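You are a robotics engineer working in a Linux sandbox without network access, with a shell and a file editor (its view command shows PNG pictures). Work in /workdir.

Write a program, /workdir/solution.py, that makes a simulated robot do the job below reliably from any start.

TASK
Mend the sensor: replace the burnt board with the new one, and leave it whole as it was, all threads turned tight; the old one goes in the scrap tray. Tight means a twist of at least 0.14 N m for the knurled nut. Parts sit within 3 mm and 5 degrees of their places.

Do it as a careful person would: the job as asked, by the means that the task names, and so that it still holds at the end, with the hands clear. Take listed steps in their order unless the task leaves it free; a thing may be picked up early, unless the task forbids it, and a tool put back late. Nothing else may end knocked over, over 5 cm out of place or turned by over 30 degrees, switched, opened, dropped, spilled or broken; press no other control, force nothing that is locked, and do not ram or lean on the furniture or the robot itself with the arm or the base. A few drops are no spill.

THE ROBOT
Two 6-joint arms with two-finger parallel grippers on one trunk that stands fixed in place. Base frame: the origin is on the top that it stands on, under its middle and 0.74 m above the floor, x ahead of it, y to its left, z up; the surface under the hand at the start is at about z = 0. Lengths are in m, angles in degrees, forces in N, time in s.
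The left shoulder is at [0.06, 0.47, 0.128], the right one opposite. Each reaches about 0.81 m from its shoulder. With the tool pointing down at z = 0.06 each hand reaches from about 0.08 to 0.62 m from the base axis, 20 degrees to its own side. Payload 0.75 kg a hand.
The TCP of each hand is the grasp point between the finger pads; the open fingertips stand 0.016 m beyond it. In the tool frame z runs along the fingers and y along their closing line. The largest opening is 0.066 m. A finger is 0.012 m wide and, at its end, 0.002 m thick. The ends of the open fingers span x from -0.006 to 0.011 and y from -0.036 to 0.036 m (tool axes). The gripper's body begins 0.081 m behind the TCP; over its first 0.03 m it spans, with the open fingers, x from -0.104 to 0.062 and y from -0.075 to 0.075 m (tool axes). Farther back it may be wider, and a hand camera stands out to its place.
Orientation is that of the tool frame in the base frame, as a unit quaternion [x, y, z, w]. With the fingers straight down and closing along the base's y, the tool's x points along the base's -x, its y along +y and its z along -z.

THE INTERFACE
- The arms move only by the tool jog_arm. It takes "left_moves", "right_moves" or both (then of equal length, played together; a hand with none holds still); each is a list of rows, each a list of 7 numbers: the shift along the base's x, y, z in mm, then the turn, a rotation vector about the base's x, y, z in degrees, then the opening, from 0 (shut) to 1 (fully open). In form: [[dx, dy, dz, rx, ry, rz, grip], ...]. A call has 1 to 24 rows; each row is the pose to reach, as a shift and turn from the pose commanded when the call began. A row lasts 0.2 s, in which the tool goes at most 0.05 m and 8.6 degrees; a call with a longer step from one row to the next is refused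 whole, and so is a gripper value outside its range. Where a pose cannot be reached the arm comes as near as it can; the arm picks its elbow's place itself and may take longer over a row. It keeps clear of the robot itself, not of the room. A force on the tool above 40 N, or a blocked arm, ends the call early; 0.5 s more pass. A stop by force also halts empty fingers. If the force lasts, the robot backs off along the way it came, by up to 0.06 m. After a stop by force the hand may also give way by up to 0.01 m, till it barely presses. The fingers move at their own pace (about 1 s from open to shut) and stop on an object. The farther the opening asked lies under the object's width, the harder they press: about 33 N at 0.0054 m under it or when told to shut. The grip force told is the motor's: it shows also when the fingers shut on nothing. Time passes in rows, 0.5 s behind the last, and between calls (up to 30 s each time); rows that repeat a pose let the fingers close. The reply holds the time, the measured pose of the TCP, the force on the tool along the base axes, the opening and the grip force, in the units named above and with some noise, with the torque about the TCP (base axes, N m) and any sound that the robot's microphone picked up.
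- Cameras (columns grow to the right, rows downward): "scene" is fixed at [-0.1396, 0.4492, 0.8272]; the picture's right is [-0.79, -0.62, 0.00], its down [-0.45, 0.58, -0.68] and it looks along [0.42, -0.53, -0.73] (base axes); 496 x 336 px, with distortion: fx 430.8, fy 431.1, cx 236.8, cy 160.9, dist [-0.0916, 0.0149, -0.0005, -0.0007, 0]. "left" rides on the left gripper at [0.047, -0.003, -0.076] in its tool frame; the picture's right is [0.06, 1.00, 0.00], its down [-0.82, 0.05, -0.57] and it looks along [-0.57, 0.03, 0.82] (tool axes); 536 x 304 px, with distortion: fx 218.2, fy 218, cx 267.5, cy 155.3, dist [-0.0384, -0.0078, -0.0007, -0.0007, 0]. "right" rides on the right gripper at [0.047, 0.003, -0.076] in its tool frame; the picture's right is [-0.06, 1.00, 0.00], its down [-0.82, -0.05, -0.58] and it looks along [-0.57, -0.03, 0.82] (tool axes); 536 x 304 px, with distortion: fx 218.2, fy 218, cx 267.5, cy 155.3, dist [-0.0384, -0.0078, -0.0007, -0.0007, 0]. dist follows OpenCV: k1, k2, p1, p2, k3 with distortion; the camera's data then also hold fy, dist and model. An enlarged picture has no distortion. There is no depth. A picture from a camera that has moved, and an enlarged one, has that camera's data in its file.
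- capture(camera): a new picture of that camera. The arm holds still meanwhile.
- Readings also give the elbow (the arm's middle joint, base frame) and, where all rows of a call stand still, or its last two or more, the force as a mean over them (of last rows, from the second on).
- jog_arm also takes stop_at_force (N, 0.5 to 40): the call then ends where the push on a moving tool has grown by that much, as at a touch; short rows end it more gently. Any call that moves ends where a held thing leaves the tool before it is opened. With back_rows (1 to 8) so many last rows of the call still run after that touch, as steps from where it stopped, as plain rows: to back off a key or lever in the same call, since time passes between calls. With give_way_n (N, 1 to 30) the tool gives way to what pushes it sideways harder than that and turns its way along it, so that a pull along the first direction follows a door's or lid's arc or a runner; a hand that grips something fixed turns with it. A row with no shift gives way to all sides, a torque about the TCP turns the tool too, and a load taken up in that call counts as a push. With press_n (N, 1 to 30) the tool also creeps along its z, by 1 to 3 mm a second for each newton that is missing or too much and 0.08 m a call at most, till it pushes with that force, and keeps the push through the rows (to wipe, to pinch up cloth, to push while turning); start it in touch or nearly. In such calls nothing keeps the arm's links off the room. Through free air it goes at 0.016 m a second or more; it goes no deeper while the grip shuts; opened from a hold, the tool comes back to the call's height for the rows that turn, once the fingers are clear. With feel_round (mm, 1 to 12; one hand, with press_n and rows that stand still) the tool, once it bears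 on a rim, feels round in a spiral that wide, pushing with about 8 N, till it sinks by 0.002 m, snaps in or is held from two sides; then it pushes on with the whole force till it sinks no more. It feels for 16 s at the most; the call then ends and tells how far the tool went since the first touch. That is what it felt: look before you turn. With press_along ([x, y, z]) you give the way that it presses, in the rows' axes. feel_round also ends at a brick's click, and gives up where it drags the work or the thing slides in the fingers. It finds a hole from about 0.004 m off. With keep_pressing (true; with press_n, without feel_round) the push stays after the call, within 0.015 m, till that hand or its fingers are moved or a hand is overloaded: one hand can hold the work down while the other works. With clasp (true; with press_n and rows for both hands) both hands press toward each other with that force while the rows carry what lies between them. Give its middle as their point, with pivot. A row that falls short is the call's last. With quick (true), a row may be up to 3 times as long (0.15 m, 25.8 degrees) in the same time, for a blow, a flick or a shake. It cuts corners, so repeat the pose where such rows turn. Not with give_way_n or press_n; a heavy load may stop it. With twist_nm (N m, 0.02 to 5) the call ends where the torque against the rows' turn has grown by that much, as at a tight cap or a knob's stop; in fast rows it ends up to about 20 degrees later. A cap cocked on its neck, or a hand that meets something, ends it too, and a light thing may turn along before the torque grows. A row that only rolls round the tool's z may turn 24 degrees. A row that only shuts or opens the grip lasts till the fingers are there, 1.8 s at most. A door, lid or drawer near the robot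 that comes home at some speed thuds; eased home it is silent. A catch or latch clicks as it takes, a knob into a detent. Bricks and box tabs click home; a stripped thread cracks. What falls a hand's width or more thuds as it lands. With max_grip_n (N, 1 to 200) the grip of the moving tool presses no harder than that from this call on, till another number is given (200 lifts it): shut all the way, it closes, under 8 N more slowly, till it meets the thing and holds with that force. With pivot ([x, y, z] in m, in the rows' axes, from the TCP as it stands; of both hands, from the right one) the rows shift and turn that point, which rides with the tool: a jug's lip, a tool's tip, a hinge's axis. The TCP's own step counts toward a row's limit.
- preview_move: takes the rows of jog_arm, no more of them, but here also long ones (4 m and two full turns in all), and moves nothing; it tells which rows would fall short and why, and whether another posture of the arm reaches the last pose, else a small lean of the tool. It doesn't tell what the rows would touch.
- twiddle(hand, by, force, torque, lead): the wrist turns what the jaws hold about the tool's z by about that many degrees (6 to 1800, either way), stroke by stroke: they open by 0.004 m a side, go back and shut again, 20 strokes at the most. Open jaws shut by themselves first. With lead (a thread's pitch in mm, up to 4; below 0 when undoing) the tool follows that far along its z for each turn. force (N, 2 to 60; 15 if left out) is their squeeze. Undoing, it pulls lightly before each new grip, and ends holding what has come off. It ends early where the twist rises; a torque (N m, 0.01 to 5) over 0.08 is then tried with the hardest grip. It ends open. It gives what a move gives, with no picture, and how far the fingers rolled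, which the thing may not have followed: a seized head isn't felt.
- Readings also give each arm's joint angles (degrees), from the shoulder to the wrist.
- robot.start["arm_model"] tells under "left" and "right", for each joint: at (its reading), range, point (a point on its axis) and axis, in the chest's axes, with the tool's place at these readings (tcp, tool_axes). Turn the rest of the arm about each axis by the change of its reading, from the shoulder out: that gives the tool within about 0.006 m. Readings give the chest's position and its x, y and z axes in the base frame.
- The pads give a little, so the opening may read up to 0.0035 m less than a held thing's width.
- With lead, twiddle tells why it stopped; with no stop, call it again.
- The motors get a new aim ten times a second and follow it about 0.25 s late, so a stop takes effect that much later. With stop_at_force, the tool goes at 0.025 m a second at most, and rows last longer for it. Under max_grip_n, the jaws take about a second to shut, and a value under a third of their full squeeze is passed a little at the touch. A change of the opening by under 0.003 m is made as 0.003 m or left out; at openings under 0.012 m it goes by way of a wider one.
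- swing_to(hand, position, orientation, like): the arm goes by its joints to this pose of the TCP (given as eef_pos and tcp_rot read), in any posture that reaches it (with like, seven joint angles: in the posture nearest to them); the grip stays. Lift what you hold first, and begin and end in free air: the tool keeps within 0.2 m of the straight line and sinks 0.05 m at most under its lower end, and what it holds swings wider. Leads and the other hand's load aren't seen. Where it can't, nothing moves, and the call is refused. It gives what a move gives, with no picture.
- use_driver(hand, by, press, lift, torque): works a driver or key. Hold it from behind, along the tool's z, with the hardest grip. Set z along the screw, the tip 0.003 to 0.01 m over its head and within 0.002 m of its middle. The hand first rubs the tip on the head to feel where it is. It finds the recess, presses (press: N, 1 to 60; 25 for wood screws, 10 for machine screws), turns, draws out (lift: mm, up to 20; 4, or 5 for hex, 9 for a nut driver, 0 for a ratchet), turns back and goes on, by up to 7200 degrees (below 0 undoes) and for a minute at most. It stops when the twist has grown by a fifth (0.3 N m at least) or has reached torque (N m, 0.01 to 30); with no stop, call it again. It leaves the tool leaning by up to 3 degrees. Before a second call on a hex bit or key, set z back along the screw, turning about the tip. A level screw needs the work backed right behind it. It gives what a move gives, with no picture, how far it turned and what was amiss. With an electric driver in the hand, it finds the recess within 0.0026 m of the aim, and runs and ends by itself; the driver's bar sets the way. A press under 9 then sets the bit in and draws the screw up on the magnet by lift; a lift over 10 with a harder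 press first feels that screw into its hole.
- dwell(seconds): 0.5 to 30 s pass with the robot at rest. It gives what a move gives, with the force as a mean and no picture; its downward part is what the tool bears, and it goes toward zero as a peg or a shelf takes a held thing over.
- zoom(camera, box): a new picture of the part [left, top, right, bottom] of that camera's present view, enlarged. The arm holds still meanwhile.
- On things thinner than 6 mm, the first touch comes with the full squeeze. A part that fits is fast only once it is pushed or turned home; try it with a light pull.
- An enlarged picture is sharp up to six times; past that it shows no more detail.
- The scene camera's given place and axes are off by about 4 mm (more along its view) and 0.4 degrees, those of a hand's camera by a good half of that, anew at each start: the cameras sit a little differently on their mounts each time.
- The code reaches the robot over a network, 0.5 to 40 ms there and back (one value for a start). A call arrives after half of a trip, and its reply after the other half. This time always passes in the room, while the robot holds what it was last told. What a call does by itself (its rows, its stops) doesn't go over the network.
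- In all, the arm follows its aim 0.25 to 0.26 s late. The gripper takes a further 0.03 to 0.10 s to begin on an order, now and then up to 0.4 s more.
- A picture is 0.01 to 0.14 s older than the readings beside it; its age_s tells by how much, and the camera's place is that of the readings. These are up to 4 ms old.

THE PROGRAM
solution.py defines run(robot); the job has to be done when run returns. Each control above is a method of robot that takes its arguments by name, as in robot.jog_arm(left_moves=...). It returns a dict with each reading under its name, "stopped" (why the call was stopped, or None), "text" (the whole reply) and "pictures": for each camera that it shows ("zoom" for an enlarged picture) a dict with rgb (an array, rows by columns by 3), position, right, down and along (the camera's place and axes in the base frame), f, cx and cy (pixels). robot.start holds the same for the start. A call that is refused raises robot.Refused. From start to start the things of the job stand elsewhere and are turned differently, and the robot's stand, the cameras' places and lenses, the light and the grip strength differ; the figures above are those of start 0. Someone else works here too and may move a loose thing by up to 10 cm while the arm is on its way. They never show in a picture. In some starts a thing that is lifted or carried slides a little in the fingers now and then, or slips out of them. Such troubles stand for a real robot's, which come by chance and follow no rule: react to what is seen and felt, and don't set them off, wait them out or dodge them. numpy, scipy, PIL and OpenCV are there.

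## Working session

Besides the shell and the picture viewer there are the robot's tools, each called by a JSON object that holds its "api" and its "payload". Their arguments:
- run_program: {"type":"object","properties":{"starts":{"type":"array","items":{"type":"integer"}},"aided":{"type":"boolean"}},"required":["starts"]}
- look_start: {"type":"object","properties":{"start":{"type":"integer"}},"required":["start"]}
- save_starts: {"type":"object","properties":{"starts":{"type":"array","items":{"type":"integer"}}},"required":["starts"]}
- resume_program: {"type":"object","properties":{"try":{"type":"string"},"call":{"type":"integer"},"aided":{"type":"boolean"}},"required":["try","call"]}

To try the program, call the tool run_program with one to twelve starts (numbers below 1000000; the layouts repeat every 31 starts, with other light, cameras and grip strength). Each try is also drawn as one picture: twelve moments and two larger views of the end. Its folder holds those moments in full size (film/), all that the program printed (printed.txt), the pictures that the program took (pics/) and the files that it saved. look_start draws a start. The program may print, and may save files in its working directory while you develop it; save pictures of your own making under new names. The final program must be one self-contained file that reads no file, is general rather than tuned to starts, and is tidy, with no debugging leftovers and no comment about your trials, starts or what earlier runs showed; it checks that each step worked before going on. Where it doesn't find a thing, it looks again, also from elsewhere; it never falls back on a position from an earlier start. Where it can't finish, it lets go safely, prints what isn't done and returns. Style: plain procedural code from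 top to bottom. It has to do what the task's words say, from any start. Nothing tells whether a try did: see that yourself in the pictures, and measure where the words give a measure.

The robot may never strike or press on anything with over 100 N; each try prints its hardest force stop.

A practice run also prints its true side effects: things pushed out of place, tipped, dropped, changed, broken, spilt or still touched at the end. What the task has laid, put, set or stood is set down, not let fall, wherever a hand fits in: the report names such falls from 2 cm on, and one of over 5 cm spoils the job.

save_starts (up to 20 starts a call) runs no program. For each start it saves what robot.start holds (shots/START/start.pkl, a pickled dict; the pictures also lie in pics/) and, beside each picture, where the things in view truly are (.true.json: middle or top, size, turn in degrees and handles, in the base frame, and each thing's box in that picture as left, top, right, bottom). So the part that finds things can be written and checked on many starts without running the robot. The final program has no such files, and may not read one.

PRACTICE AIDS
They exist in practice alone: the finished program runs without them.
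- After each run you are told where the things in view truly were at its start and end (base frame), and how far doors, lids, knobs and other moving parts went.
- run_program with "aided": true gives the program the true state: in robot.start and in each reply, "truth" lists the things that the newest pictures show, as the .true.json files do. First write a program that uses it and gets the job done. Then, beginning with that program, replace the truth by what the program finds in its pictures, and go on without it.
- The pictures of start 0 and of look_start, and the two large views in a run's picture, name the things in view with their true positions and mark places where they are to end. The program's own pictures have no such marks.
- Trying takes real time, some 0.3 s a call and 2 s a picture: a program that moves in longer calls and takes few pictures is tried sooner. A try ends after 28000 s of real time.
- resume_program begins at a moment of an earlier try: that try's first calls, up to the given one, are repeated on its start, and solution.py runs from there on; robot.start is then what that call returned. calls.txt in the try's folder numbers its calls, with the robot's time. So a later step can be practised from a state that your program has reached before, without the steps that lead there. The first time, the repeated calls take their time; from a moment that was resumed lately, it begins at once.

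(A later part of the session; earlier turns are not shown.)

View /workdir/tmp/m.png

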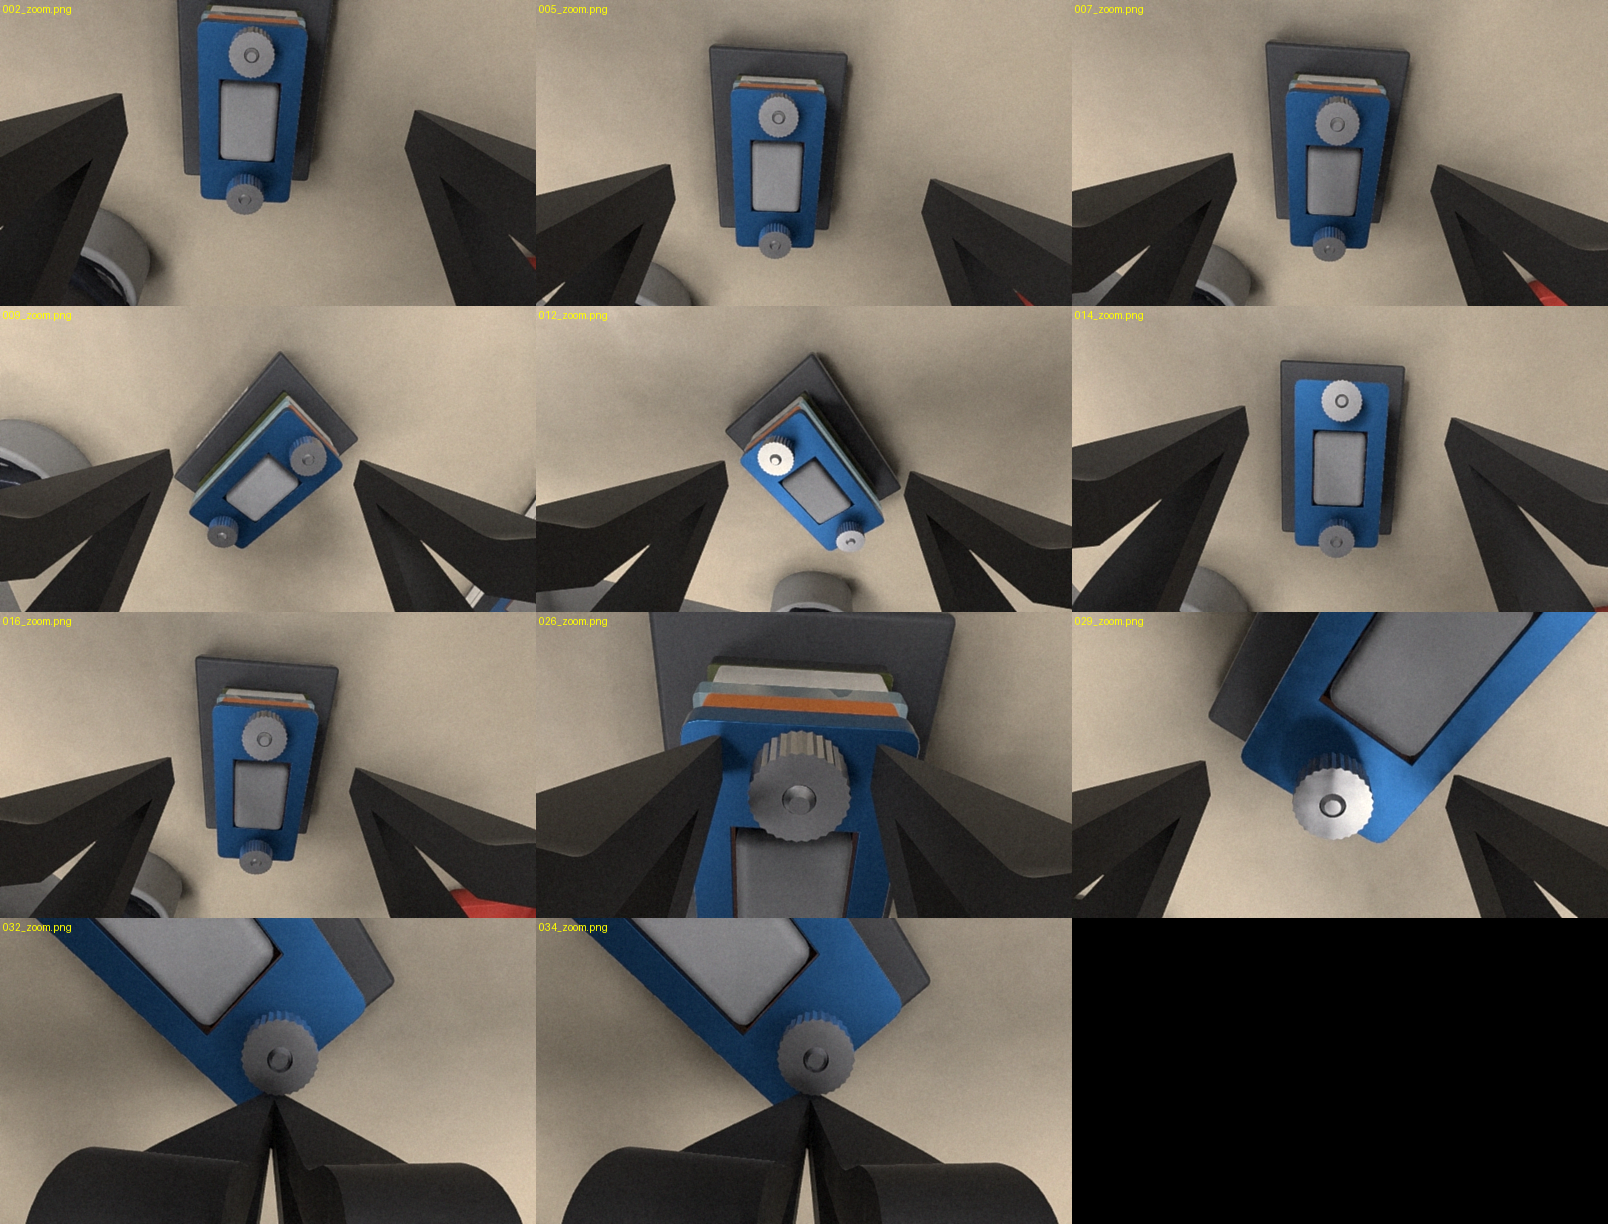

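```bash
cd /workdir && ls && cat src/10_geometry.py src/20_arm.py
```

```text
a1.py
a10.py
a11.py
a2.py
a3.py
a4.py
a5.py
a6.py
a7.py
a8.py
a9.py
dev.py
e1.py
e2.py
e3.py
e4.py
explib.py
kin.py
mont.py
pics
runs
shots
solution.py
src
start0
t1.py
tmp
vis0.py
vis1.py
import cv2
import numpy as np
from numpy.linalg import inv, norm
from scipy import ndimage
from scipy.optimize import least_squares
from scipy.spatial.transform import Rotation


class Trouble(Exception):
    """A step that could not be brought about."""


# ---------------------------------------------------------------- poses

def pose(shift=(0, 0, 0), turn=(0, 0, 0)):
    T = np.eye(4)
    T[:3, :3] = Rotation.from_rotvec(np.array(turn, float), degrees=True).as_matrix()
    T[:3, 3] = shift
    return T


def frame(axes, metres):
    """The pose with these three axes and this origin."""
    u, _, v = np.linalg.svd(np.array(axes, float).T)
    T = pose(np.array(metres) * 1000)
    T[:3, :3] = u @ v
    return T


def flat(x, y, z=0, yaw=0):
    return pose((x, y, z), (0, 0, yaw))


def turn_of(T):
    return Rotation.from_matrix(T[:3, :3]).as_rotvec(degrees=True)


def yaw_of(T):
    return np.degrees(np.arctan2(T[1, 0], T[0, 0]))


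def tilt_of(T):
    return np.degrees(np.arccos(np.clip(T[2, 2], -1, 1)))


def levelled(T, z=None):
    return flat(T[0, 3], T[1, 3], T[2, 3] if z is None else z, yaw_of(T))


def raised(T, dz):
    return pose((0, 0, dz)) @ T


def gap(A, B):
    """Shift and turn that lead from pose A to pose B, in the common axes."""
    return np.r_[B[:3, 3] - A[:3, 3], turn_of(B @ inv(A))]


def apply(T, points):
    return np.asarray(points, float) @ T[:3, :3].T + T[:3, 3]


def wrap(angle, period=360):
    return (angle + period / 2) % period - period / 2


def box_distance(x, y, a, b, r=0):
    """Signed distance from a rectangle with half sides a and b and corner radius r."""
    u, v = abs(x) - a + r, abs(y) - b + r
    return np.hypot(np.maximum(u, 0), np.maximum(v, 0)) + np.minimum(np.maximum(u, v), 0) - r


# ---------------------------------------------------------------- the arms

JOINTS = [0, 1, 3, 4, 5, 6]
FRICTION = np.array([0.12, 0.67, 0.49, 0.24, 0.28, 0.2])  # how far a moving joint trails its order
OPENING = 66.0
TIP = 16.0  # from the TCP to the fingertips
DOWN = pose(turn=(180, 0, 0))


def new_arm(robot, side):
    start = robot.start
    model = start["arm_model"][side]
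    chest = frame(start["chest axes"], start["chest position"])
    axes = np.array(model["axis"])[JOINTS] @ chest[:3, :3].T
    arm = dict(robot=robot, side=side, at=np.array(model["at"])[JOINTS],
               limits=np.array(model["range"])[JOINTS], axes=axes / norm(axes, axis=1)[:, None],
               points=apply(chest, np.array(model["point"])[JOINTS] * 1000),
               home=chest @ frame(model["tool_axes"], model["tcp"]),
               offset=np.zeros(6), slack=np.zeros(6), opening=OPENING, views=[], held=None)
    read(arm, start)
    arm["mount"] = inv(forward(arm, arm["q"])[0]) @ given_camera(start["pictures"][side])
    return arm


def forward(arm, q):
    """Tool pose and Jacobian at joint angles q."""
    T, points, axes = np.eye(4), [], []
    for point, axis, angle in zip(arm["points"], arm["axes"], np.radians(q - arm["at"])):
        points.append(T[:3, :3] @ point + T[:3, 3])
        axes.append(T[:3, :3] @ axis)
        step = np.eye(4)
        step[:3, :3] = cv2.Rodrigues(axis * angle)[0]
        step[:3, 3] = point - step[:3, :3] @ point
        T = T @ step
    T = T @ arm["home"]
    return T, np.vstack([np.radians(np.cross(axes, T[:3, 3] - np.array(points))).T, np.array(axes).T])


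def joints_for(arm, goal):
    """The joint readings at which the tool truly has this pose; None if it is out of reach."""
    q = arm["at"].copy()
    out = goal[:2, 3] - arm["points"][0, :2]
    was = arm["home"][:2, 3] - arm["points"][0, :2]
    swing = wrap(np.degrees(np.arctan2(out[1], out[0]) - np.arctan2(was[1], was[0])))
    q[0] += swing * np.sign(arm["axes"][0, 2])
    q[5] += wrap(yaw_of(goal) - yaw_of(arm["home"]) - swing) * np.sign(arm["axes"][5, 2])
    for _ in range(25):
        T, J = forward(arm, q)
        miss = gap(T, goal)
        if norm(miss) < 0.01:
            q -= arm["offset"]
            q[5] = wrap(q[5])
            return q if np.all((q > arm["limits"][:, 0] + 3) & (q < arm["limits"][:, 1] - 3)) else None
        step = np.linalg.solve(J.T @ J + 1e-4 * np.eye(6), J.T @ miss)
        q += step * min(1, 15 / abs(step).max())
    return None


def read(arm, reply):
    """Takes over a reply's readings; joint angles and TCP pose together are finer than either."""
    side = arm["side"]
    q = np.array(reply[side + "_joint angles"])[JOINTS]
    T, J = forward(arm, q)
    told = frame(Rotation.from_quat(reply[side + "_tcp_rot"]).as_matrix().T, reply[side + "_eef_pos"])
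    arm["q"] = q + np.linalg.solve(J.T @ J + 4 * np.eye(6), J.T @ gap(T, told))
    arm["width"] = reply[side + "_grip_width"] * 1000
    arm["force"] = np.array(reply[side + "_wrist_force"])
    arm["reply"] = reply


def tool(arm):
    return forward(arm, arm["q"] + arm["offset"])[0]


def camera(arm):
    return tool(arm) @ arm["mount"]


def jog(arm, change, step=30.0, rest=0, **options):
    """Changes the order to the joints; the tool goes straight. Returns why it was stopped, if so."""
    order = arm["q"] + arm["slack"]
    begin, end = forward(arm, order)[0], forward(arm, order + change)[0]
    way = end[:3, 3] - begin[:3, 3]
    swing = max(norm(turn_of(end @ inv(begin))), abs(change[5]) - abs(change[0]))
    count = int(max(norm(way) / step, swing / min(7.0, step / 3)) * 1.15) + 1
    shares = np.arange(count + 1) / count
    shares = shares - 0.15 * np.sin(2 * np.pi * shares) / (2 * np.pi)
    path = [forward(arm, order + share * change)[0] for share in shares]
    for T, share in zip(path, shares):
        T[:3, 3] = begin[:3, 3] + share * way
    before, stopped = arm["q"], None
    for first in range(0, count, 20):
        rows = [[*gap(path[first], T).tolist(), arm["opening"] / OPENING] for T in path[first + 1:first + 21]]
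        rows += rows[-1:] * (rest if first + 20 >= count else 0)
        read(arm, arm["robot"].jog_arm(**{arm["side"] + "_moves": rows}, **options))
        stopped = arm["reply"]["stopped"]
        if stopped:
            break
    moved = arm["q"] - before
    slack = np.clip(arm["slack"] + change - moved, -1.5 * FRICTION, 1.5 * FRICTION)
    arm["slack"] = np.where(abs(moved) > 0.4, np.sign(moved) * FRICTION, slack)
    if stopped:
        arm["slack"] = np.zeros(6)
    return stopped


def order_for(arm, move, share=1.0):
    """The change of order that makes the joints go by this much in spite of their friction."""
    way = np.where(abs(move) > 0.03, np.sign(move), 0)
    return move + way * np.maximum(share * FRICTION - way * arm["slack"], 0)


def go(arm, goal, step=30.0, **options):
    q = joints_for(arm, goal)
    if q is None:
        raise Trouble("a place is out of the %s arm's reach" % arm["side"])
    return jog(arm, order_for(arm, q - arm["q"]), step, **options)


def settle(arm, goal, within=0.5, height=1.0, tries=12):
    """Creeps to the goal, leaving the finest part to the wrist. Tells whether it got there."""
    scale = np.array([within, within, height, 2 * within, 2 * within, within])
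    for _ in range(tries):
        T, J = forward(arm, arm["q"] + arm["offset"])
        miss = gap(T, goal) / scale
        if max(norm(miss[:2]), abs(miss[2]), norm(miss[3:5]), abs(miss[5])) < 1:
            return True
        J = J / scale[:, None]
        used = np.ones(6, bool)
        for _ in range(2):
            move = np.linalg.solve((J * used).T @ (J * used) + np.diag([8, 8, 8, 1, 1, 1]), (J * used).T @ miss)
            used = abs(move) > 0.05
        jog(arm, order_for(arm, move, 0.8), 10.0)
    return False


def set_fingers(arm, opening, **options):
    arm["opening"] = float(np.clip(opening, 0, OPENING))
    jog(arm, np.zeros(6), rest=2, **options)
```

```bash
cd /workdir && cat src/30_vision.py src/40_parts.py dev.py e4.py mont.py
```

```text
# ---------------------------------------------------------------- pictures

def given_camera(picture):
    return frame([picture["right"], picture["down"], picture["along"]], picture["position"])


def project(picture, points):
    """Pixels of points given in the camera's frame."""
    depth = np.maximum(points[..., 2], 1e-3)
    x, y = np.clip(points[..., 0] / depth, -1.6, 1.6), np.clip(points[..., 1] / depth, -1.2, 1.2)
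    if picture.get("dist") is not None:
        k1, k2, p1, p2, k3 = picture["dist"]
        r = np.minimum(x * x + y * y, 2.8)
        s = 1 + r * (k1 + r * (k2 + r * k3))
        x, y = x * s + 2 * p1 * x * y + p2 * (r + 2 * x * x), y * s + p1 * (r + 2 * y * y) + 2 * p2 * x * y
    return np.stack([picture["cx"] + picture["f"] * x, picture["cy"] + picture.get("fy", picture["f"]) * y], -1)


def inside(picture, pixels, margin=0):
    rows, columns = picture["rgb"].shape[:2]
    u, v = pixels[..., 0], pixels[..., 1]
    return (u >= margin) & (u <= columns - 1 - margin) & (v >= margin) & (v <= rows - 1 - margin)


def sample(image, pixels):
    pixels = pixels.astype(np.float32)
    return cv2.remap(image, pixels[..., 0], pixels[..., 1], cv2.INTER_LINEAR, borderMode=cv2.BORDER_REPLICATE)


def take(arm, points=None):
    """A picture by the hand's camera, enlarged about these points of the room if there are any."""
    robot, side = arm["robot"], arm["side"]
    if points is None:
        picture = dict(robot.capture(camera=side)["pictures"][side])
    else:
        whole = robot.start["pictures"][side]
        rows, columns = whole["rgb"].shape[:2]
        pixels = project(whole, apply(inv(camera(arm)), points))
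        low, high = pixels.min(0) - 8, pixels.max(0) + 8
        half = np.clip(max((high - low) / (columns, rows)), 1 / 6, 1) * np.array([columns, rows]) / 2
        middle = np.clip((low + high) / 2, half, (columns, rows) - half)
        box = [int(round(value)) for value in (*(middle - half), *(middle + half))]
        picture = dict(robot.zoom(camera=side, box=box)["pictures"]["zoom"])
    picture.update(pose=camera(arm), q=arm["q"], mount=arm["mount"], width=arm["width"], held=arm["held"])
    return picture


def behind_hand(picture, points):
    """Which points (camera frame) are hidden by the fingers or by what they hold."""
    if "mount" not in picture:
        return np.zeros(points.shape[:-1], bool)
    eye, points = picture["mount"][:3, 3], apply(picture["mount"], points)
    hidden = np.zeros(points.shape[:-1], bool)
    for back in np.r_[0:12:1.5, 12:62:3]:
        share = (TIP - back - eye[2]) / np.maximum(points[..., 2] - eye[2], 1e-3)
        x, y = (eye[k] + share * (points[..., k] - eye[k]) for k in (0, 1))
        out = abs(y) - picture["width"] / 2
        hidden |= ((share < 1) & (x < 9.8 + 0.21 * back) & (x > -2.8 - 0.13 * back) & (out > -0.7)
                   & (out < (2.5 + 0.47 * back if back < 32 else 80)))
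    return hidden


def outline(a, b, r, step):
    """Points and outward normals round a rounded rectangle."""
    points, normals = [], []
    for k, corner in enumerate(((1, 1), (-1, 1), (-1, -1), (1, -1))):
        out = np.round([np.cos(k * np.pi / 2), np.sin(k * np.pi / 2)])
        across, along = (a, b - r) if k % 2 == 0 else (b, a - r)
        count = int(2 * along / step)
        for i in range(count):
            points.append(out * across + np.array([-out[1], out[0]]) * along * ((2 * i + 1) / count - 1))
            normals.append(out)
        count = int(round(r * np.pi / 2 / step))
        for i in range(count):
            angle = (k + (i + 0.5) / count) * np.pi / 2
            normals.append(np.array([np.cos(angle), np.sin(angle)]))
            points.append(np.multiply(corner, (a - r, b - r)) + r * normals[-1])
    return np.array(points), np.array(normals)


def prism(a, b, r, low, high, x=0.0, holes=(), fillet=0.0, rims=(1, 0), solid=True):
    """An upright rounded block with holes (a, b, r, x); rims names its top (1) and bottom (0) edges."""
    loops = [(a - fillet, b - fillet, max(r - fillet, 0), 0, 1)] + [(*hole, -1) for hole in holes]
    points, normals, tops = [np.zeros((0, 3))], [np.zeros((0, 3))], [np.zeros(0, bool)]
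    for la, lb, lr, lx, sign in loops:
        p, n = outline(la, lb, lr, min(1.6, la / 3.5))
        for top in rims:
            points.append(np.c_[p + (x + lx, 0), np.full(len(p), high - fillet if top else low + fillet)])
            normals.append(np.c_[sign * n, np.zeros(len(p))])
            tops.append(np.full(len(p), bool(top)))
    return dict(a=a, b=b, r=r, low=low, high=high, x=x, holes=holes, fillet=fillet, solid=solid,
                upright=a == b == r and len(rims) > 0,
                points=np.vstack(points), normals=np.vstack(normals), tops=np.concatenate(tops))


def lifted(shape, dz, dx=0.0):
    return [dict(s, low=s["low"] + dz, high=s["high"] + dz, x=s["x"] + dx, points=s["points"] + (dx, 0, dz))
            for s in shape]


def behind(shape, points, eye):
    """Which points are hidden from the eye by the shape."""
    hidden, ray = np.zeros(len(points), bool), eye - points
    rise = np.where(abs(ray[:, 2]) < 1e-6, 1e-6, ray[:, 2])
    for s in (s for s in shape if s["solid"]):
        skin = 0.1 + 0.4 * s["fillet"]
        enter = np.clip((s["low"] + skin - points[:, 2]) / rise, 0, 1)
        leave = np.clip((s["high"] - skin - points[:, 2]) / rise, 0, 1)
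        share = enter[:, None] + (leave - enter)[:, None] * np.linspace(0, 1, max(3, int(s["high"] - s["low"]) // 2))
        x, y = points[:, :1] + share * ray[:, :1] - s["x"], points[:, 1:2] + share * ray[:, 1:2]
        within = box_distance(x, y, s["a"], s["b"], s["r"]) < -skin
        for a, b, r, hx in s["holes"]:
            within &= box_distance(x - hx, y, a, b, r) > skin
        hidden |= within.any(1) & (leave != enter)
    return hidden


def edges(picture, T, shape):
    """Points and tangents of the edges that the picture shows of a shape at T (camera frame)."""
    eye = inv(T)[:3, 3]
    points, tangents = [], []
    for s in shape:
        p, n = s["points"], s["normals"]
        along = np.cross((0, 0, 1.0), n)
        facing = ((eye - p) * n).sum(1) > 0
        if s["fillet"]:
            out = np.cross(along, eye - p)
            p = p + s["fillet"] * out / norm(out, axis=1)[:, None] * np.sign((out * n).sum(1))[:, None]
        keep = facing != s["tops"] if s["fillet"] else facing | s["tops"]
        points.append(p[keep])
        tangents.append(along[keep])
        away = eye[:2] - (s["x"], 0)
        if s["upright"] and norm(away) > 3 * s["r"]:
            z = np.arange(s["low"] + 1, s["high"] - 0.5, 1.6)
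            for angle in np.arctan2(away[1], away[0]) + np.array([1, -1]) * np.arccos(s["r"] / norm(away)):
                points.append(np.c_[np.tile((s["x"] + s["r"] * np.cos(angle), s["r"] * np.sin(angle)), (len(z), 1)), z])
                tangents.append(np.tile((0, 0, 1.0), (len(z), 1)))
    points, tangents = np.vstack(points), np.vstack(tangents)
    seen = apply(T, points)
    keep = inside(picture, project(picture, seen), 3) & ~behind(shape, points, eye) & ~behind_hand(picture, seen)
    held = picture.get("held")
    if held and not picture.get("of_held"):
        to_held = inv(held["grasp"]) @ picture["mount"]
        keep &= ~behind(held["cover"], apply(to_held, seen), to_held[:3, 3])
    return points[keep], tangents[keep]


def edge_maps(rgb, blur):
    """For twelve directions, how surely an edge of that direction runs through or near each pixel."""
    image = cv2.GaussianBlur(100 * np.log(rgb.astype(np.float32) + 25), (0, 0), 1.0)
    gx, gy = cv2.Sobel(image, cv2.CV_32F, 1, 0) / 8, cv2.Sobel(image, cv2.CV_32F, 0, 1) / 8
    xx, xy, yy = (gx * gx).sum(2), (gx * gy).sum(2), (gy * gy).sum(2)
    grain = max(0.4, float(np.sqrt(np.median(xx + yy))))
    disc = cv2.getStructuringElement(cv2.MORPH_ELLIPSE, (2 * int(blur / 2) + 1,) * 2)
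    maps = []
    for angle in np.arange(12) * np.pi / 12:
        c, s = float(np.cos(angle)), float(np.sin(angle))
        power = np.maximum(c * c * xx + 2 * c * s * xy + s * s * yy, 0)
        sure = (power / (xx + yy + 1e-6)) ** 6 * np.clip((np.sqrt(power) / grain - 1.5) / 4, 0, 1)
        maps.append(cv2.GaussianBlur(cv2.dilate(sure, disc), (0, 0), blur / 2) if blur > 1 else sure)
    return np.array(maps)


def support(picture, poses, points, tangents, blur=1):
    """For each pose (camera frame), the share of the edge points that the picture bears out."""
    cache = picture.setdefault("maps", {})
    if blur not in cache:
        cache[blur] = edge_maps(picture["rgb"], blur)
    maps, turns = cache[blur], poses[:, :3, :3].transpose(0, 2, 1).astype(np.float32)
    seen = points.astype(np.float32) @ turns + poses[:, None, :3, 3].astype(np.float32)
    pixels = project(picture, seen)
    way = project(picture, seen + 0.5 * tangents.astype(np.float32) @ turns) - pixels
    direction = np.round(np.arctan2(-way[..., 0], way[..., 1]) * 12 / np.pi).astype(int) % 12
    u = np.round(pixels[..., 0]).astype(int).clip(0, maps.shape[2] - 1)
    v = np.round(pixels[..., 1]).astype(int).clip(0, maps.shape[1] - 1)
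    return np.where(inside(picture, pixels), maps[direction, v, u], 0.15).mean(1)


def varied(T, changes, middle):
    """T with each of the changes (shift, turn) made in its own axes, about the point middle."""
    steps = np.tile(np.eye(4), (len(changes), 1, 1))
    steps[:, :3, :3] = Rotation.from_rotvec(changes[:, 3:], degrees=True).as_matrix()
    steps[:, :3, 3] = changes[:, :3] + middle - steps[:, :3, :3] @ middle
    return T @ steps


def search(picture, T, edges_at, spread, middle, count=900):
    """The best of many poses round T, sought from coarse to fine."""
    random = np.random.default_rng(0)
    changes = random.normal(size=(count, 6)) * spread
    changes[0] = 0
    reach = picture["f"] * (max(spread[:3]) + 0.5 * max(spread[3:])) / norm(apply(T, middle))
    best = T
    for blur in [b for b in (10, 6, 4) if b < 0.9 * reach] + [2, 1]:
        points, tangents = edges_at(best)
        if len(points) < 12:
            break
        thin = slice(None, None, max(1, len(points) // 160))
        for _ in range(2):
            scores = support(picture, varied(T, changes, middle), points[thin], tangents[thin], blur)
            elite = changes[np.argsort(-scores)[:count // 30]]
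            best = varied(T, elite[:1], middle)[0]
            scatter = 0.3 * np.cov(elite.T) + np.diag((0.03 * spread) ** 2)
            changes = elite[random.integers(len(elite), size=count)]
            changes = changes + random.multivariate_normal(np.zeros(6), scatter, count)
            changes[0] = elite[0]
    return best


def refine(picture, T, edges_at, expected, spread, middle):
    """Moves T till its edges lie on the picture's. Also returns the information that they give."""
    image, steps = picture["rgb"].astype(np.float32), np.arange(-4.5, 4.6, 0.5)
    information = np.zeros((6, 6))
    for _ in range(2):
        points, tangents = edges_at(T)
        if len(points) < 12:
            break
        pixels = project(picture, apply(T, points))
        way = project(picture, apply(T, points + 0.1 * tangents)) - pixels
        way /= norm(way, axis=1)[:, None] + 1e-9
        across = np.c_[way[:, 1], -way[:, 0]]
        line = pixels[:, None] + steps[None, :, None] * across[:, None]
        profile = sum(sample(image, line + k * way[:, None]) for k in (-1.5, -0.5, 0.5, 1.5)) / 4
        slope = 2 * norm(ndimage.gaussian_filter1d(profile, 1.3, axis=1, order=1), axis=2)
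        left, peak, right = slope[:, 2:-4], slope[:, 3:-3], slope[:, 4:-2]
        place = steps[3:-3] + 0.25 * np.clip((left - right) / np.minimum(left - 2 * peak + right, -1e-6), -1, 1)
        worth = (((peak >= left) & (peak > right)) * np.clip((peak - 2.5) / 12, 0, 1)
                 * np.sqrt(peak / (peak.max(1, keepdims=True) + 1e-6)))
        for width in (1.5, 1.1, 0.8, 0.6, 0.6):
            tried = varied(T, np.vstack([np.zeros(6), 0.01 * np.eye(6)]), middle)
            shifts = np.array([((project(picture, apply(U, points)) - pixels) * across).sum(1) for U in tried])
            J, misses = (shifts[1:] - shifts[0]).T / 0.01, place - shifts[0][:, None]
            weights = worth / (1 + (misses / width) ** 2) ** 2
            pick = np.arange(len(points)), weights.argmax(1)
            information = J.T @ (J * weights[pick][:, None])
            pull = gap(pose(middle), inv(T) @ expected @ pose(middle)) / spread ** 2
            change = np.linalg.solve(information + np.diag(spread ** -2.0), J.T @ (weights[pick] * misses[pick]) + pull)
            T = varied(T, change[None], middle)[0]
    return T, information


def match(picture, guess, shape, spread, edges_at=None):
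    """Fits a shape near its guessed pose in the room: its pose, and how well the picture bears it out."""
    edges_at = edges_at or (lambda T: edges(picture, T, shape))
    middle = np.array([0, 0, max(s["high"] for s in shape) * 0.8 if shape else 0])
    expected, spread = inv(picture["pose"]) @ guess, np.array(spread, float)
    T, information = refine(picture, search(picture, expected, edges_at, spread, middle), edges_at,
                            expected, spread, middle)
    points, tangents = edges_at(T)
    score = support(picture, T[None], points, tangents)[0] if len(points) >= 12 else 0.0
    return dict(pose=picture["pose"] @ T, score=float(score), seen=T, information=information, middle=middle,
                points=len(points))


# ---------------------------------------------------------------- the arm's own errors

def finger_edges(width):
    """The outline of both fingertips as the hand's camera sees it, in the tool's frame."""
    points, tangents = [], []
    for sign in (1, -1):
        for begin, end in (((8.0, 0, TIP), (-1.0, 0, TIP)), ((-1.6, 0, TIP - 1), (-3.8, 0, TIP - 18)),
                           ((8.8, 1.7, TIP - 1.5), (12.2, 9.3, TIP - 18))):
            begin, end = (np.multiply(np.add(p, (0, width / 2, 0)), (1, sign, 1)) for p in (begin, end))
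            points.append(np.linspace(begin, end, 20))
            tangents.append(np.tile((end - begin) / norm(end - begin), (20, 1)))
    return np.vstack(points), np.vstack(tangents)


def find_mount(arm):
    """Corrects the camera's place on the hand by where it sees the open fingertips."""
    tips = [(x, y, z) for x in (-10, 10) for y in (-45, 45) for z in (TIP, -5)]
    picture = take(arm, apply(tool(arm), tips))
    found = match(picture, tool(arm), [], (2.5, 2.5, 2.5, 0.1, 0.1, 0.1), lambda T: finger_edges(arm["width"]))
    if found["score"] > 0.6:
        arm["mount"] = inv(found["seen"])
    return found["score"] > 0.6


def calibrate(arm, picture, found, name):
    """Adds a view of a thing that stands level on the table, and fits the joints' offsets to all views."""
    doubt = inv(found["information"] + 1e-4 * np.eye(6)) + np.diag(np.array([0.25, 0.25, 0.4, 0.15, 0.15, 0.1]) ** 2)
    arm["views"].append(dict(name=name, q=picture["q"], seen=found["seen"] @ pose(found["middle"]),
                             height=found["middle"][2], weight=np.linalg.cholesky(inv(doubt)).T))
    views = arm["views"] = arm["views"][:6] + arm["views"][6:][-14:]
    names = list(dict.fromkeys(view["name"] for view in views))

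    def places(x):
        mount = arm["mount"] @ pose(turn=x[6:9])
        return [forward(arm, view["q"] + x[:6])[0] @ mount @ view["seen"] for view in views]

    def misfit(x):
        things = dict(zip(names, x[9:].reshape(-1, 3)))
        terms = [x[:6] / 3.0, x[6:9] / 0.15,
                 (forward(arm, views[0]["q"] + x[:6])[0] - forward(arm, views[0]["q"])[0])[:3, 3] / 6.0]
        for view, place in zip(views, places(x)):
            tx, ty, yaw = things[view["name"]]
            miss = gap(np.eye(4), inv(place) @ flat(tx, ty, view["height"], yaw))
            miss[5] = wrap(miss[5], 180)
            terms.append(view["weight"] @ miss)
        return np.concatenate(terms)

    begin = np.r_[arm["offset"], np.zeros(3)]
    latest = {view["name"]: (place[0, 3], place[1, 3], yaw_of(place)) for view, place in zip(views, places(begin))}
    best = least_squares(misfit, np.concatenate([begin] + [latest[n] for n in names]), loss="soft_l1", f_scale=1.5,
                         max_nfev=25, x_scale="jac", ftol=1e-4)
    arm["offset"] = best.x[:6]
    picture["pose"] = forward(arm, picture["q"] + arm["offset"])[0] @ arm["mount"]
    return picture["pose"] @ found["seen"]


# ---------------------------------------------------------------- the things of the job

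STUD_X, STUD_TOP, BASE_TOP = 38.0, 82.0, 20.0
HOLES = [(3.5, 3.5, 3.5, STUD_X), (3.5, 3.5, 3.5, -STUD_X)]
BASE = [prism(62, 42, 2, 4.5, BASE_TOP, fillet=2)]
NUT = [prism(9.9, 9.9, 9.9, 2, 13, holes=[(3.2, 3.2, 3.2, 0)])]
PARTS = {
    "board": dict(seat=20, thick=9, wide=50, shape=[prism(48, 25, 2, 0, 9, holes=HOLES)]),
    "lamp frame": dict(seat=29, thick=14, wide=44, shape=[prism(48, 22, 3, 0, 14, holes=HOLES)]),
    "window": dict(seat=43, thick=8, wide=50, shape=[prism(48, 25, 3, 0, 8, holes=HOLES)]),
    "gel carrier": dict(seat=51, thick=8, wide=44, shape=[prism(48, 22, 3, 0, 8, holes=HOLES),
                                                          prism(21, 14, 3, 8, 19, fillet=2, rims=())]),
    "bezel": dict(seat=59, thick=8, wide=50, shape=[prism(48, 25, 4, 0, 8, holes=HOLES + [(22, 15.3, 0, 0)])]),
}
NUT_SEAT = 67.0


def sensor_shape(parts, nuts):
    """The base with so many parts on it, and with nuts on the named studs (1, -1)."""
    shape = list(BASE)
    for k, part in enumerate(list(PARTS.values())[:parts]):
        blocks = lifted(part["shape"], part["seat"])
        shape += blocks if k == parts - 1 else [dict(s, **prism(s["a"], s["b"], s["r"], s["low"], s["high"], rims=())) for s in blocks]
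    for stud in (1, -1):
        if stud in nuts:
            shape += lifted(NUT, NUT_SEAT, stud * STUD_X)
        else:
            shape.append(prism(2.9, 2.9, 2.9, BASE_TOP, STUD_TOP - 1, stud * STUD_X, rims=(1,)))
    return shape


def corners(T, a, b, top):
    return apply(T, [(x, y, z) for x in (-a, a) for y in (-b, b) for z in (0, top)])


def facing(arm, T):
    """T or T turned by half a turn: the one whose x points more toward the arm's shoulder."""
    toward = arm["points"][0, :2] - T[:2, 3]
    return T if T[:2, 0] @ toward > 0 else T @ flat(0, 0, 0, 180)


import pickle,time
np.set_printoptions(precision=2,suppress=True,linewidth=220)
class Rec:
    def __init__(s,r):
        s.r=r;s.start=r.start;s.Refused=r.Refused;s.n=0;s.f=open('rec.pkl','wb');s.truth=r.start.get('truth');s.dump('start',{},r.start)
    def dump(s,name,kw,rep):
        if isinstance(rep,dict):
            rep=dict(rep);rep['pictures']={k:dict(v,rgb=cv2.imencode('.png',v['rgb'])[1]) for k,v in rep.get('pictures',{}).items()}
        pickle.dump((name,kw,rep),s.f);s.f.flush()
    def __getattr__(s,name):
        def call(**kw):
            s.n+=1
            try: rep=getattr(s.r,name)(**kw)
            except s.Refused as e:
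                s.dump(name,kw,str(e));raise
            s.dump(name,kw,rep)
            if rep.get('truth'): s.truth=rep['truth']
            return rep
        return call
def show(arm,tag='',goal=None):
    T=tool(arm);r=arm['reply'];h=arm['side']
    print('[%d]'%arm['robot'].n,tag,'t%.0f'%r['time_s'],T[:3,3].round(1),'' if goal is None else gap(goal,T),'F',arm['force'],'T',r[h+'_torque'],'w%.1f'%arm['width'],r[h+'_gripper_force'],r['stopped'] or '')
def extra(arm):
    print('   ',[l for l in arm['reply']['text'].split('\n') if not l.startswith(('left_','right_','chest','time_s'))])
def truth(robot,*names):
    for t in robot.truth:
        if t['name'] in names: print('    true',t['name'],t['centre'],t['yaw'],t['tilt'])
def run(robot):
    robot=Rec(robot)
    T={t['name']:t for t in robot.start['truth']}
    c=T['sensor base']['centre']
    arm=new_arm(robot,'left' if c[1]>0 else 'right')
    S=facing(arm,flat(c[0]*1000,c[1]*1000,0,T['sensor base']['yaw']));S0=S
    go(arm,S@flat(45,0,200)@DOWN);m0=arm['mount']
    print(find_mount(arm),gap(m0,arm['mount']))
    spread=(7,7,7,3,3,3)
    for V in (flat(45,0,200),flat(35,0,140),flat(0,0,0,40)@flat(45,0,150),flat(0,0,0,-40)@flat(45,0,150),flat(20,0,150)@pose(turn=(0,-20,0)),flat(30,0,125)):
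        go(arm,S@V@DOWN,rest=1)
        pic=take(arm,corners(S,70,50,82))
        t=time.process_time()
        f=match(pic,S,sensor_shape(5,(1,-1)),spread);spread=(3,3,3,1.5,1.5,1.5)
        t1=time.process_time()
        print('%.2f'%f['score'],gap(S,f['pose']),end=' ')
        P=calibrate(arm,pic,f,'sensor');S=levelled(P,0)
        print(gap(S0,P),arm['offset'],'%.1f %.1f'%(t1-t,time.process_time()-t1))
    G=S@flat(STUD_X,0,NUT_SEAT+3+TIP)@DOWN
    go(arm,raised(G,30));set_fingers(arm,32)
    n=robot.n;print(settle(arm,raised(G,18)),robot.n-n);show(arm,'above',raised(G,18))
    go(arm,G,10);show(arm,'down',G)
    n=robot.n;print(settle(arm,G),robot.n-n);show(arm,'at',G)
    take(arm,corners(S@flat(STUD_X,0,60),25,25,20))
    pickle.dump(({k:v for k,v in arm.items() if k!='robot'},S),open('state.pkl','wb'))
    for k in range(3):
        read(arm,robot.twiddle(hand=arm['side'],by=-720,force=30,lead=-1.0));show(arm,'twiddle',G);extra(arm)
        print(arm['q'])
        take(arm,corners(S@flat(STUD_X,0,60),25,25,20));truth(robot,'knurled nut','sensor base')
import sys,numpy as np
from PIL import Image,ImageDraw
def mont(ims,cols,out,scale=1,labels=None):
    ims=[Image.open(i).convert('RGB') if isinstance(i,str) else Image.fromarray(i) for i in ims]
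    if scale!=1: ims=[i.resize((int(i.width*scale),int(i.height*scale)),Image.LANCZOS) for i in ims]
    w=max(i.width for i in ims);h=max(i.height for i in ims)
    rows=(len(ims)+cols-1)//cols
    M=Image.new('RGB',(w*cols,h*rows))
    for k,i in enumerate(ims):
        if labels: ImageDraw.Draw(i).text((3,3),str(labels[k]),fill=(255,255,0))
        M.paste(i,((k%cols)*w,(k//cols)*h))
    M.save(out)
if __name__=='__main__':
    f=sys.argv[4:]
    mont(f,int(sys.argv[2]),sys.argv[1],float(sys.argv[3]),[x.split('/')[-1] for x in f])
```

```bash
cd /workdir && cat runs/009_start0/printed.txt; ls runs/009_start0 runs/009_start0/pics; cat runs/009_start0/calls.txt | tr '\n' ';'
```

```text
True [ 2.    0.43 -1.   -0.01 -0.01  0.02]
0.80 [-16.48   3.97  -1.33  -0.58   3.99  -0.54] [-2.39  6.52 -0.01 -0.    0.02 -2.57] [ 1.82 -0.6   0.15 -3.89 -0.53  0.04] 0.3 0.1
0.80 [-0.04 -0.81  0.23 -0.2   0.05 -0.04] [-1.72  5.7   0.09 -0.08  0.1  -0.81] [ 1.83 -0.56  0.1  -3.91 -0.38  1.85] 0.2 0.1
0.81 [ 0.99  0.06 -0.14  0.25 -0.59 -0.05] [-0.71  5.09  0.11  0.06 -0.45 -0.38] [ 1.73 -0.6   0.14 -3.71 -0.51  2.19] 0.2 0.1
0.80 [-1.53  0.48  0.55  0.59  0.36  0.12] [-1.86  4.2   0.42  0.39  0.41 -0.73] [ 1.67 -0.44 -0.06 -3.6  -0.62  1.63] 0.2 0.1
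0.83 [ 1.13  0.    1.53  0.38 -0.2  -0.06] [-0.16  1.6   0.75  0.28 -0.19 -0.55] [ 1.63  0.03 -0.65 -3.52 -0.55  1.8 ] 0.2 0.1
0.81 [-0.43 -1.13  0.35 -0.35  0.2  -0.  ] [-0.52  0.52  0.31 -0.31  0.19 -0.51] [ 1.65  0.05 -0.68 -3.55 -0.52  1.87] 0.2 0.1
True 2
[18] above t22 [205.3  99.3 104.4] [-0.01  0.39  0.4   0.11  0.32  0.13] F [-0.3  0.5  2.8] T [0.16, 0.14, 0.0] w31.9 0.1 
[19] down t24 [205.  100.3  84.7] [-0.37  1.36 -1.26  0.09  0.21  0.17] F [0.9 0.8 5. ] T [0.2, 0.06, 0.03] w31.9 0.1 
True 2
[21] at t25 [205.1  98.7  86.1] [-0.21 -0.26  0.15 -0.01 -0.3  -0.1 ] F [-0.1  0.7 -4.3] T [-0.18, -0.11, 0.01] w31.9 0.0 
[23] twiddle t113 [206.3 103.1  87.4] [   0.98    4.22    1.43    0.42   -2.31 -148.81] F [ 0.3 -0.5  1.2] T [0.09, 0.0, -0.04] w65.4 0.1 
    ['fingers rolled: -514.0', 'strokes: 5']
[ 66.69  10.96 104.08   3.42  64.3  156.12]
    true sensor base [0.186, 0.066, 0.041] -121.0 0
    true knurled nut [0.205, 0.098, 0.075] 23.0 0
    true knurled nut [0.166, 0.033, 0.073] -120.0 0
[25] twiddle t178 [225.2 106.3  84.9] [ 19.82   7.42  -1.08  -2.05   0.92 137.29] F [ 1.5 -0.6  3.7] T [0.06, 0.04, 0.01] w0.0 23.9 the grip shut on nothing
    ['fingers rolled: -180.0', 'strokes: 2', 'stopped: the grip shut on nothing']
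[ 64.24  11.99 103.14   2.92  64.37  80.01]
    true sensor base [0.184, 0.066, 0.041] -118.0 0
    true knurled nut [0.202, 0.099, 0.075] -107.0 0
    true knurled nut [0.166, 0.033, 0.073] -117.0 0
[27] twiddle t180 [225.2 106.3  84.9] [ 19.82   7.42  -1.08  -2.05   0.92 137.29] F [0.5 0.1 4.1] T [0.06, 0.01, -0.02] w0.0 24.2 the jaws are shut, and hold nothing
    ['fingers rolled: 0.0', 'strokes: 0', 'stopped: the jaws are shut, and hold nothing']
[ 64.24  11.99 103.14   2.92  64.37  80.01]
    true sensor base [0.184, 0.066, 0.041] -118.0 0
    true knurled nut [0.202, 0.099, 0.075] -107.0 0
    true knurled nut [0.166, 0.033, 0.073] -117.0 0
runs/009_start0:
calls.txt
film
film.png
pics
printed.txt
rec.pkl
solution.py
state.pkl

runs/009_start0/pics:
000_left.json
000_left.png
000_right.json
000_right.png
000_scene.json
000_scene.png
002_zoom.json
002_zoom.png
005_zoom.json
005_zoom.png
007_zoom.json
007_zoom.png
009_zoom.json
009_zoom.png
012_zoom.json
012_zoom.png
014_zoom.json
014_zoom.png
016_zoom.json
016_zoom.png
026_zoom.json
026_zoom.png
029_zoom.json
029_zoom.png
032_zoom.json
032_zoom.png
034_zoom.json
034_zoom.png
1 4.6 s jog_arm;2 4.6 s zoom;3 5.8 s jog_arm;4 5.8 s zoom;5 7.5 s jog_arm;6 7.6 s zoom;7 9.9 s jog_arm;8 10.0 s zoom;9 13.7 s jog_arm;10 13.7 s zoom;11 16.3 s jog_arm;12 16.3 s zoom;13 18.2 s jog_arm;14 18.2 s zoom;15 19.2 s jog_arm;16 20.7 s jog_arm;17 21.8 s jog_arm;18 22.5 s jog_arm;19 23.6 s jog_arm;20 24.6 s jog_arm;21 25.3 s jog_arm;22 25.3 s zoom;23 112.7 s twiddle;24 112.7 s zoom;25 177.9 s twiddle;26 177.9 s zoom;27 179.9 s twiddle;28 180.0 s zoom;
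```

View /workdir/start0/pics/000_scene.png

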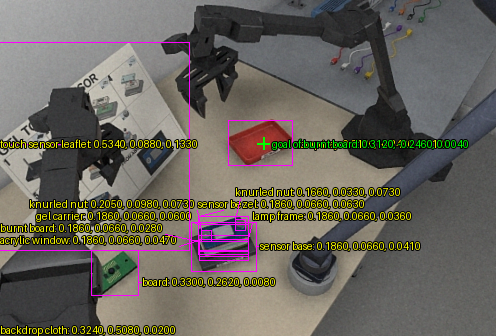

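```bash
cd /workdir && python3 mont.py tmp/m.png 2 1.3 runs/009_start0/pics/016_zoom.png runs/009_start0/pics/026_zoom.png runs/009_start0/pics/029_zoom.png runs/009_start0/pics/032_zoom.png; ls runs runs/00[1-3]*/pics | head -120
```

```text
runs:
002_start1
004_start9
005_start9
006_start0
007_start0
008_start10
008_start3
008_start5
009_start0

runs/002_start1/pics:
000_left.json
000_left.png
000_right.json
000_right.png
000_scene.json
000_scene.png
```

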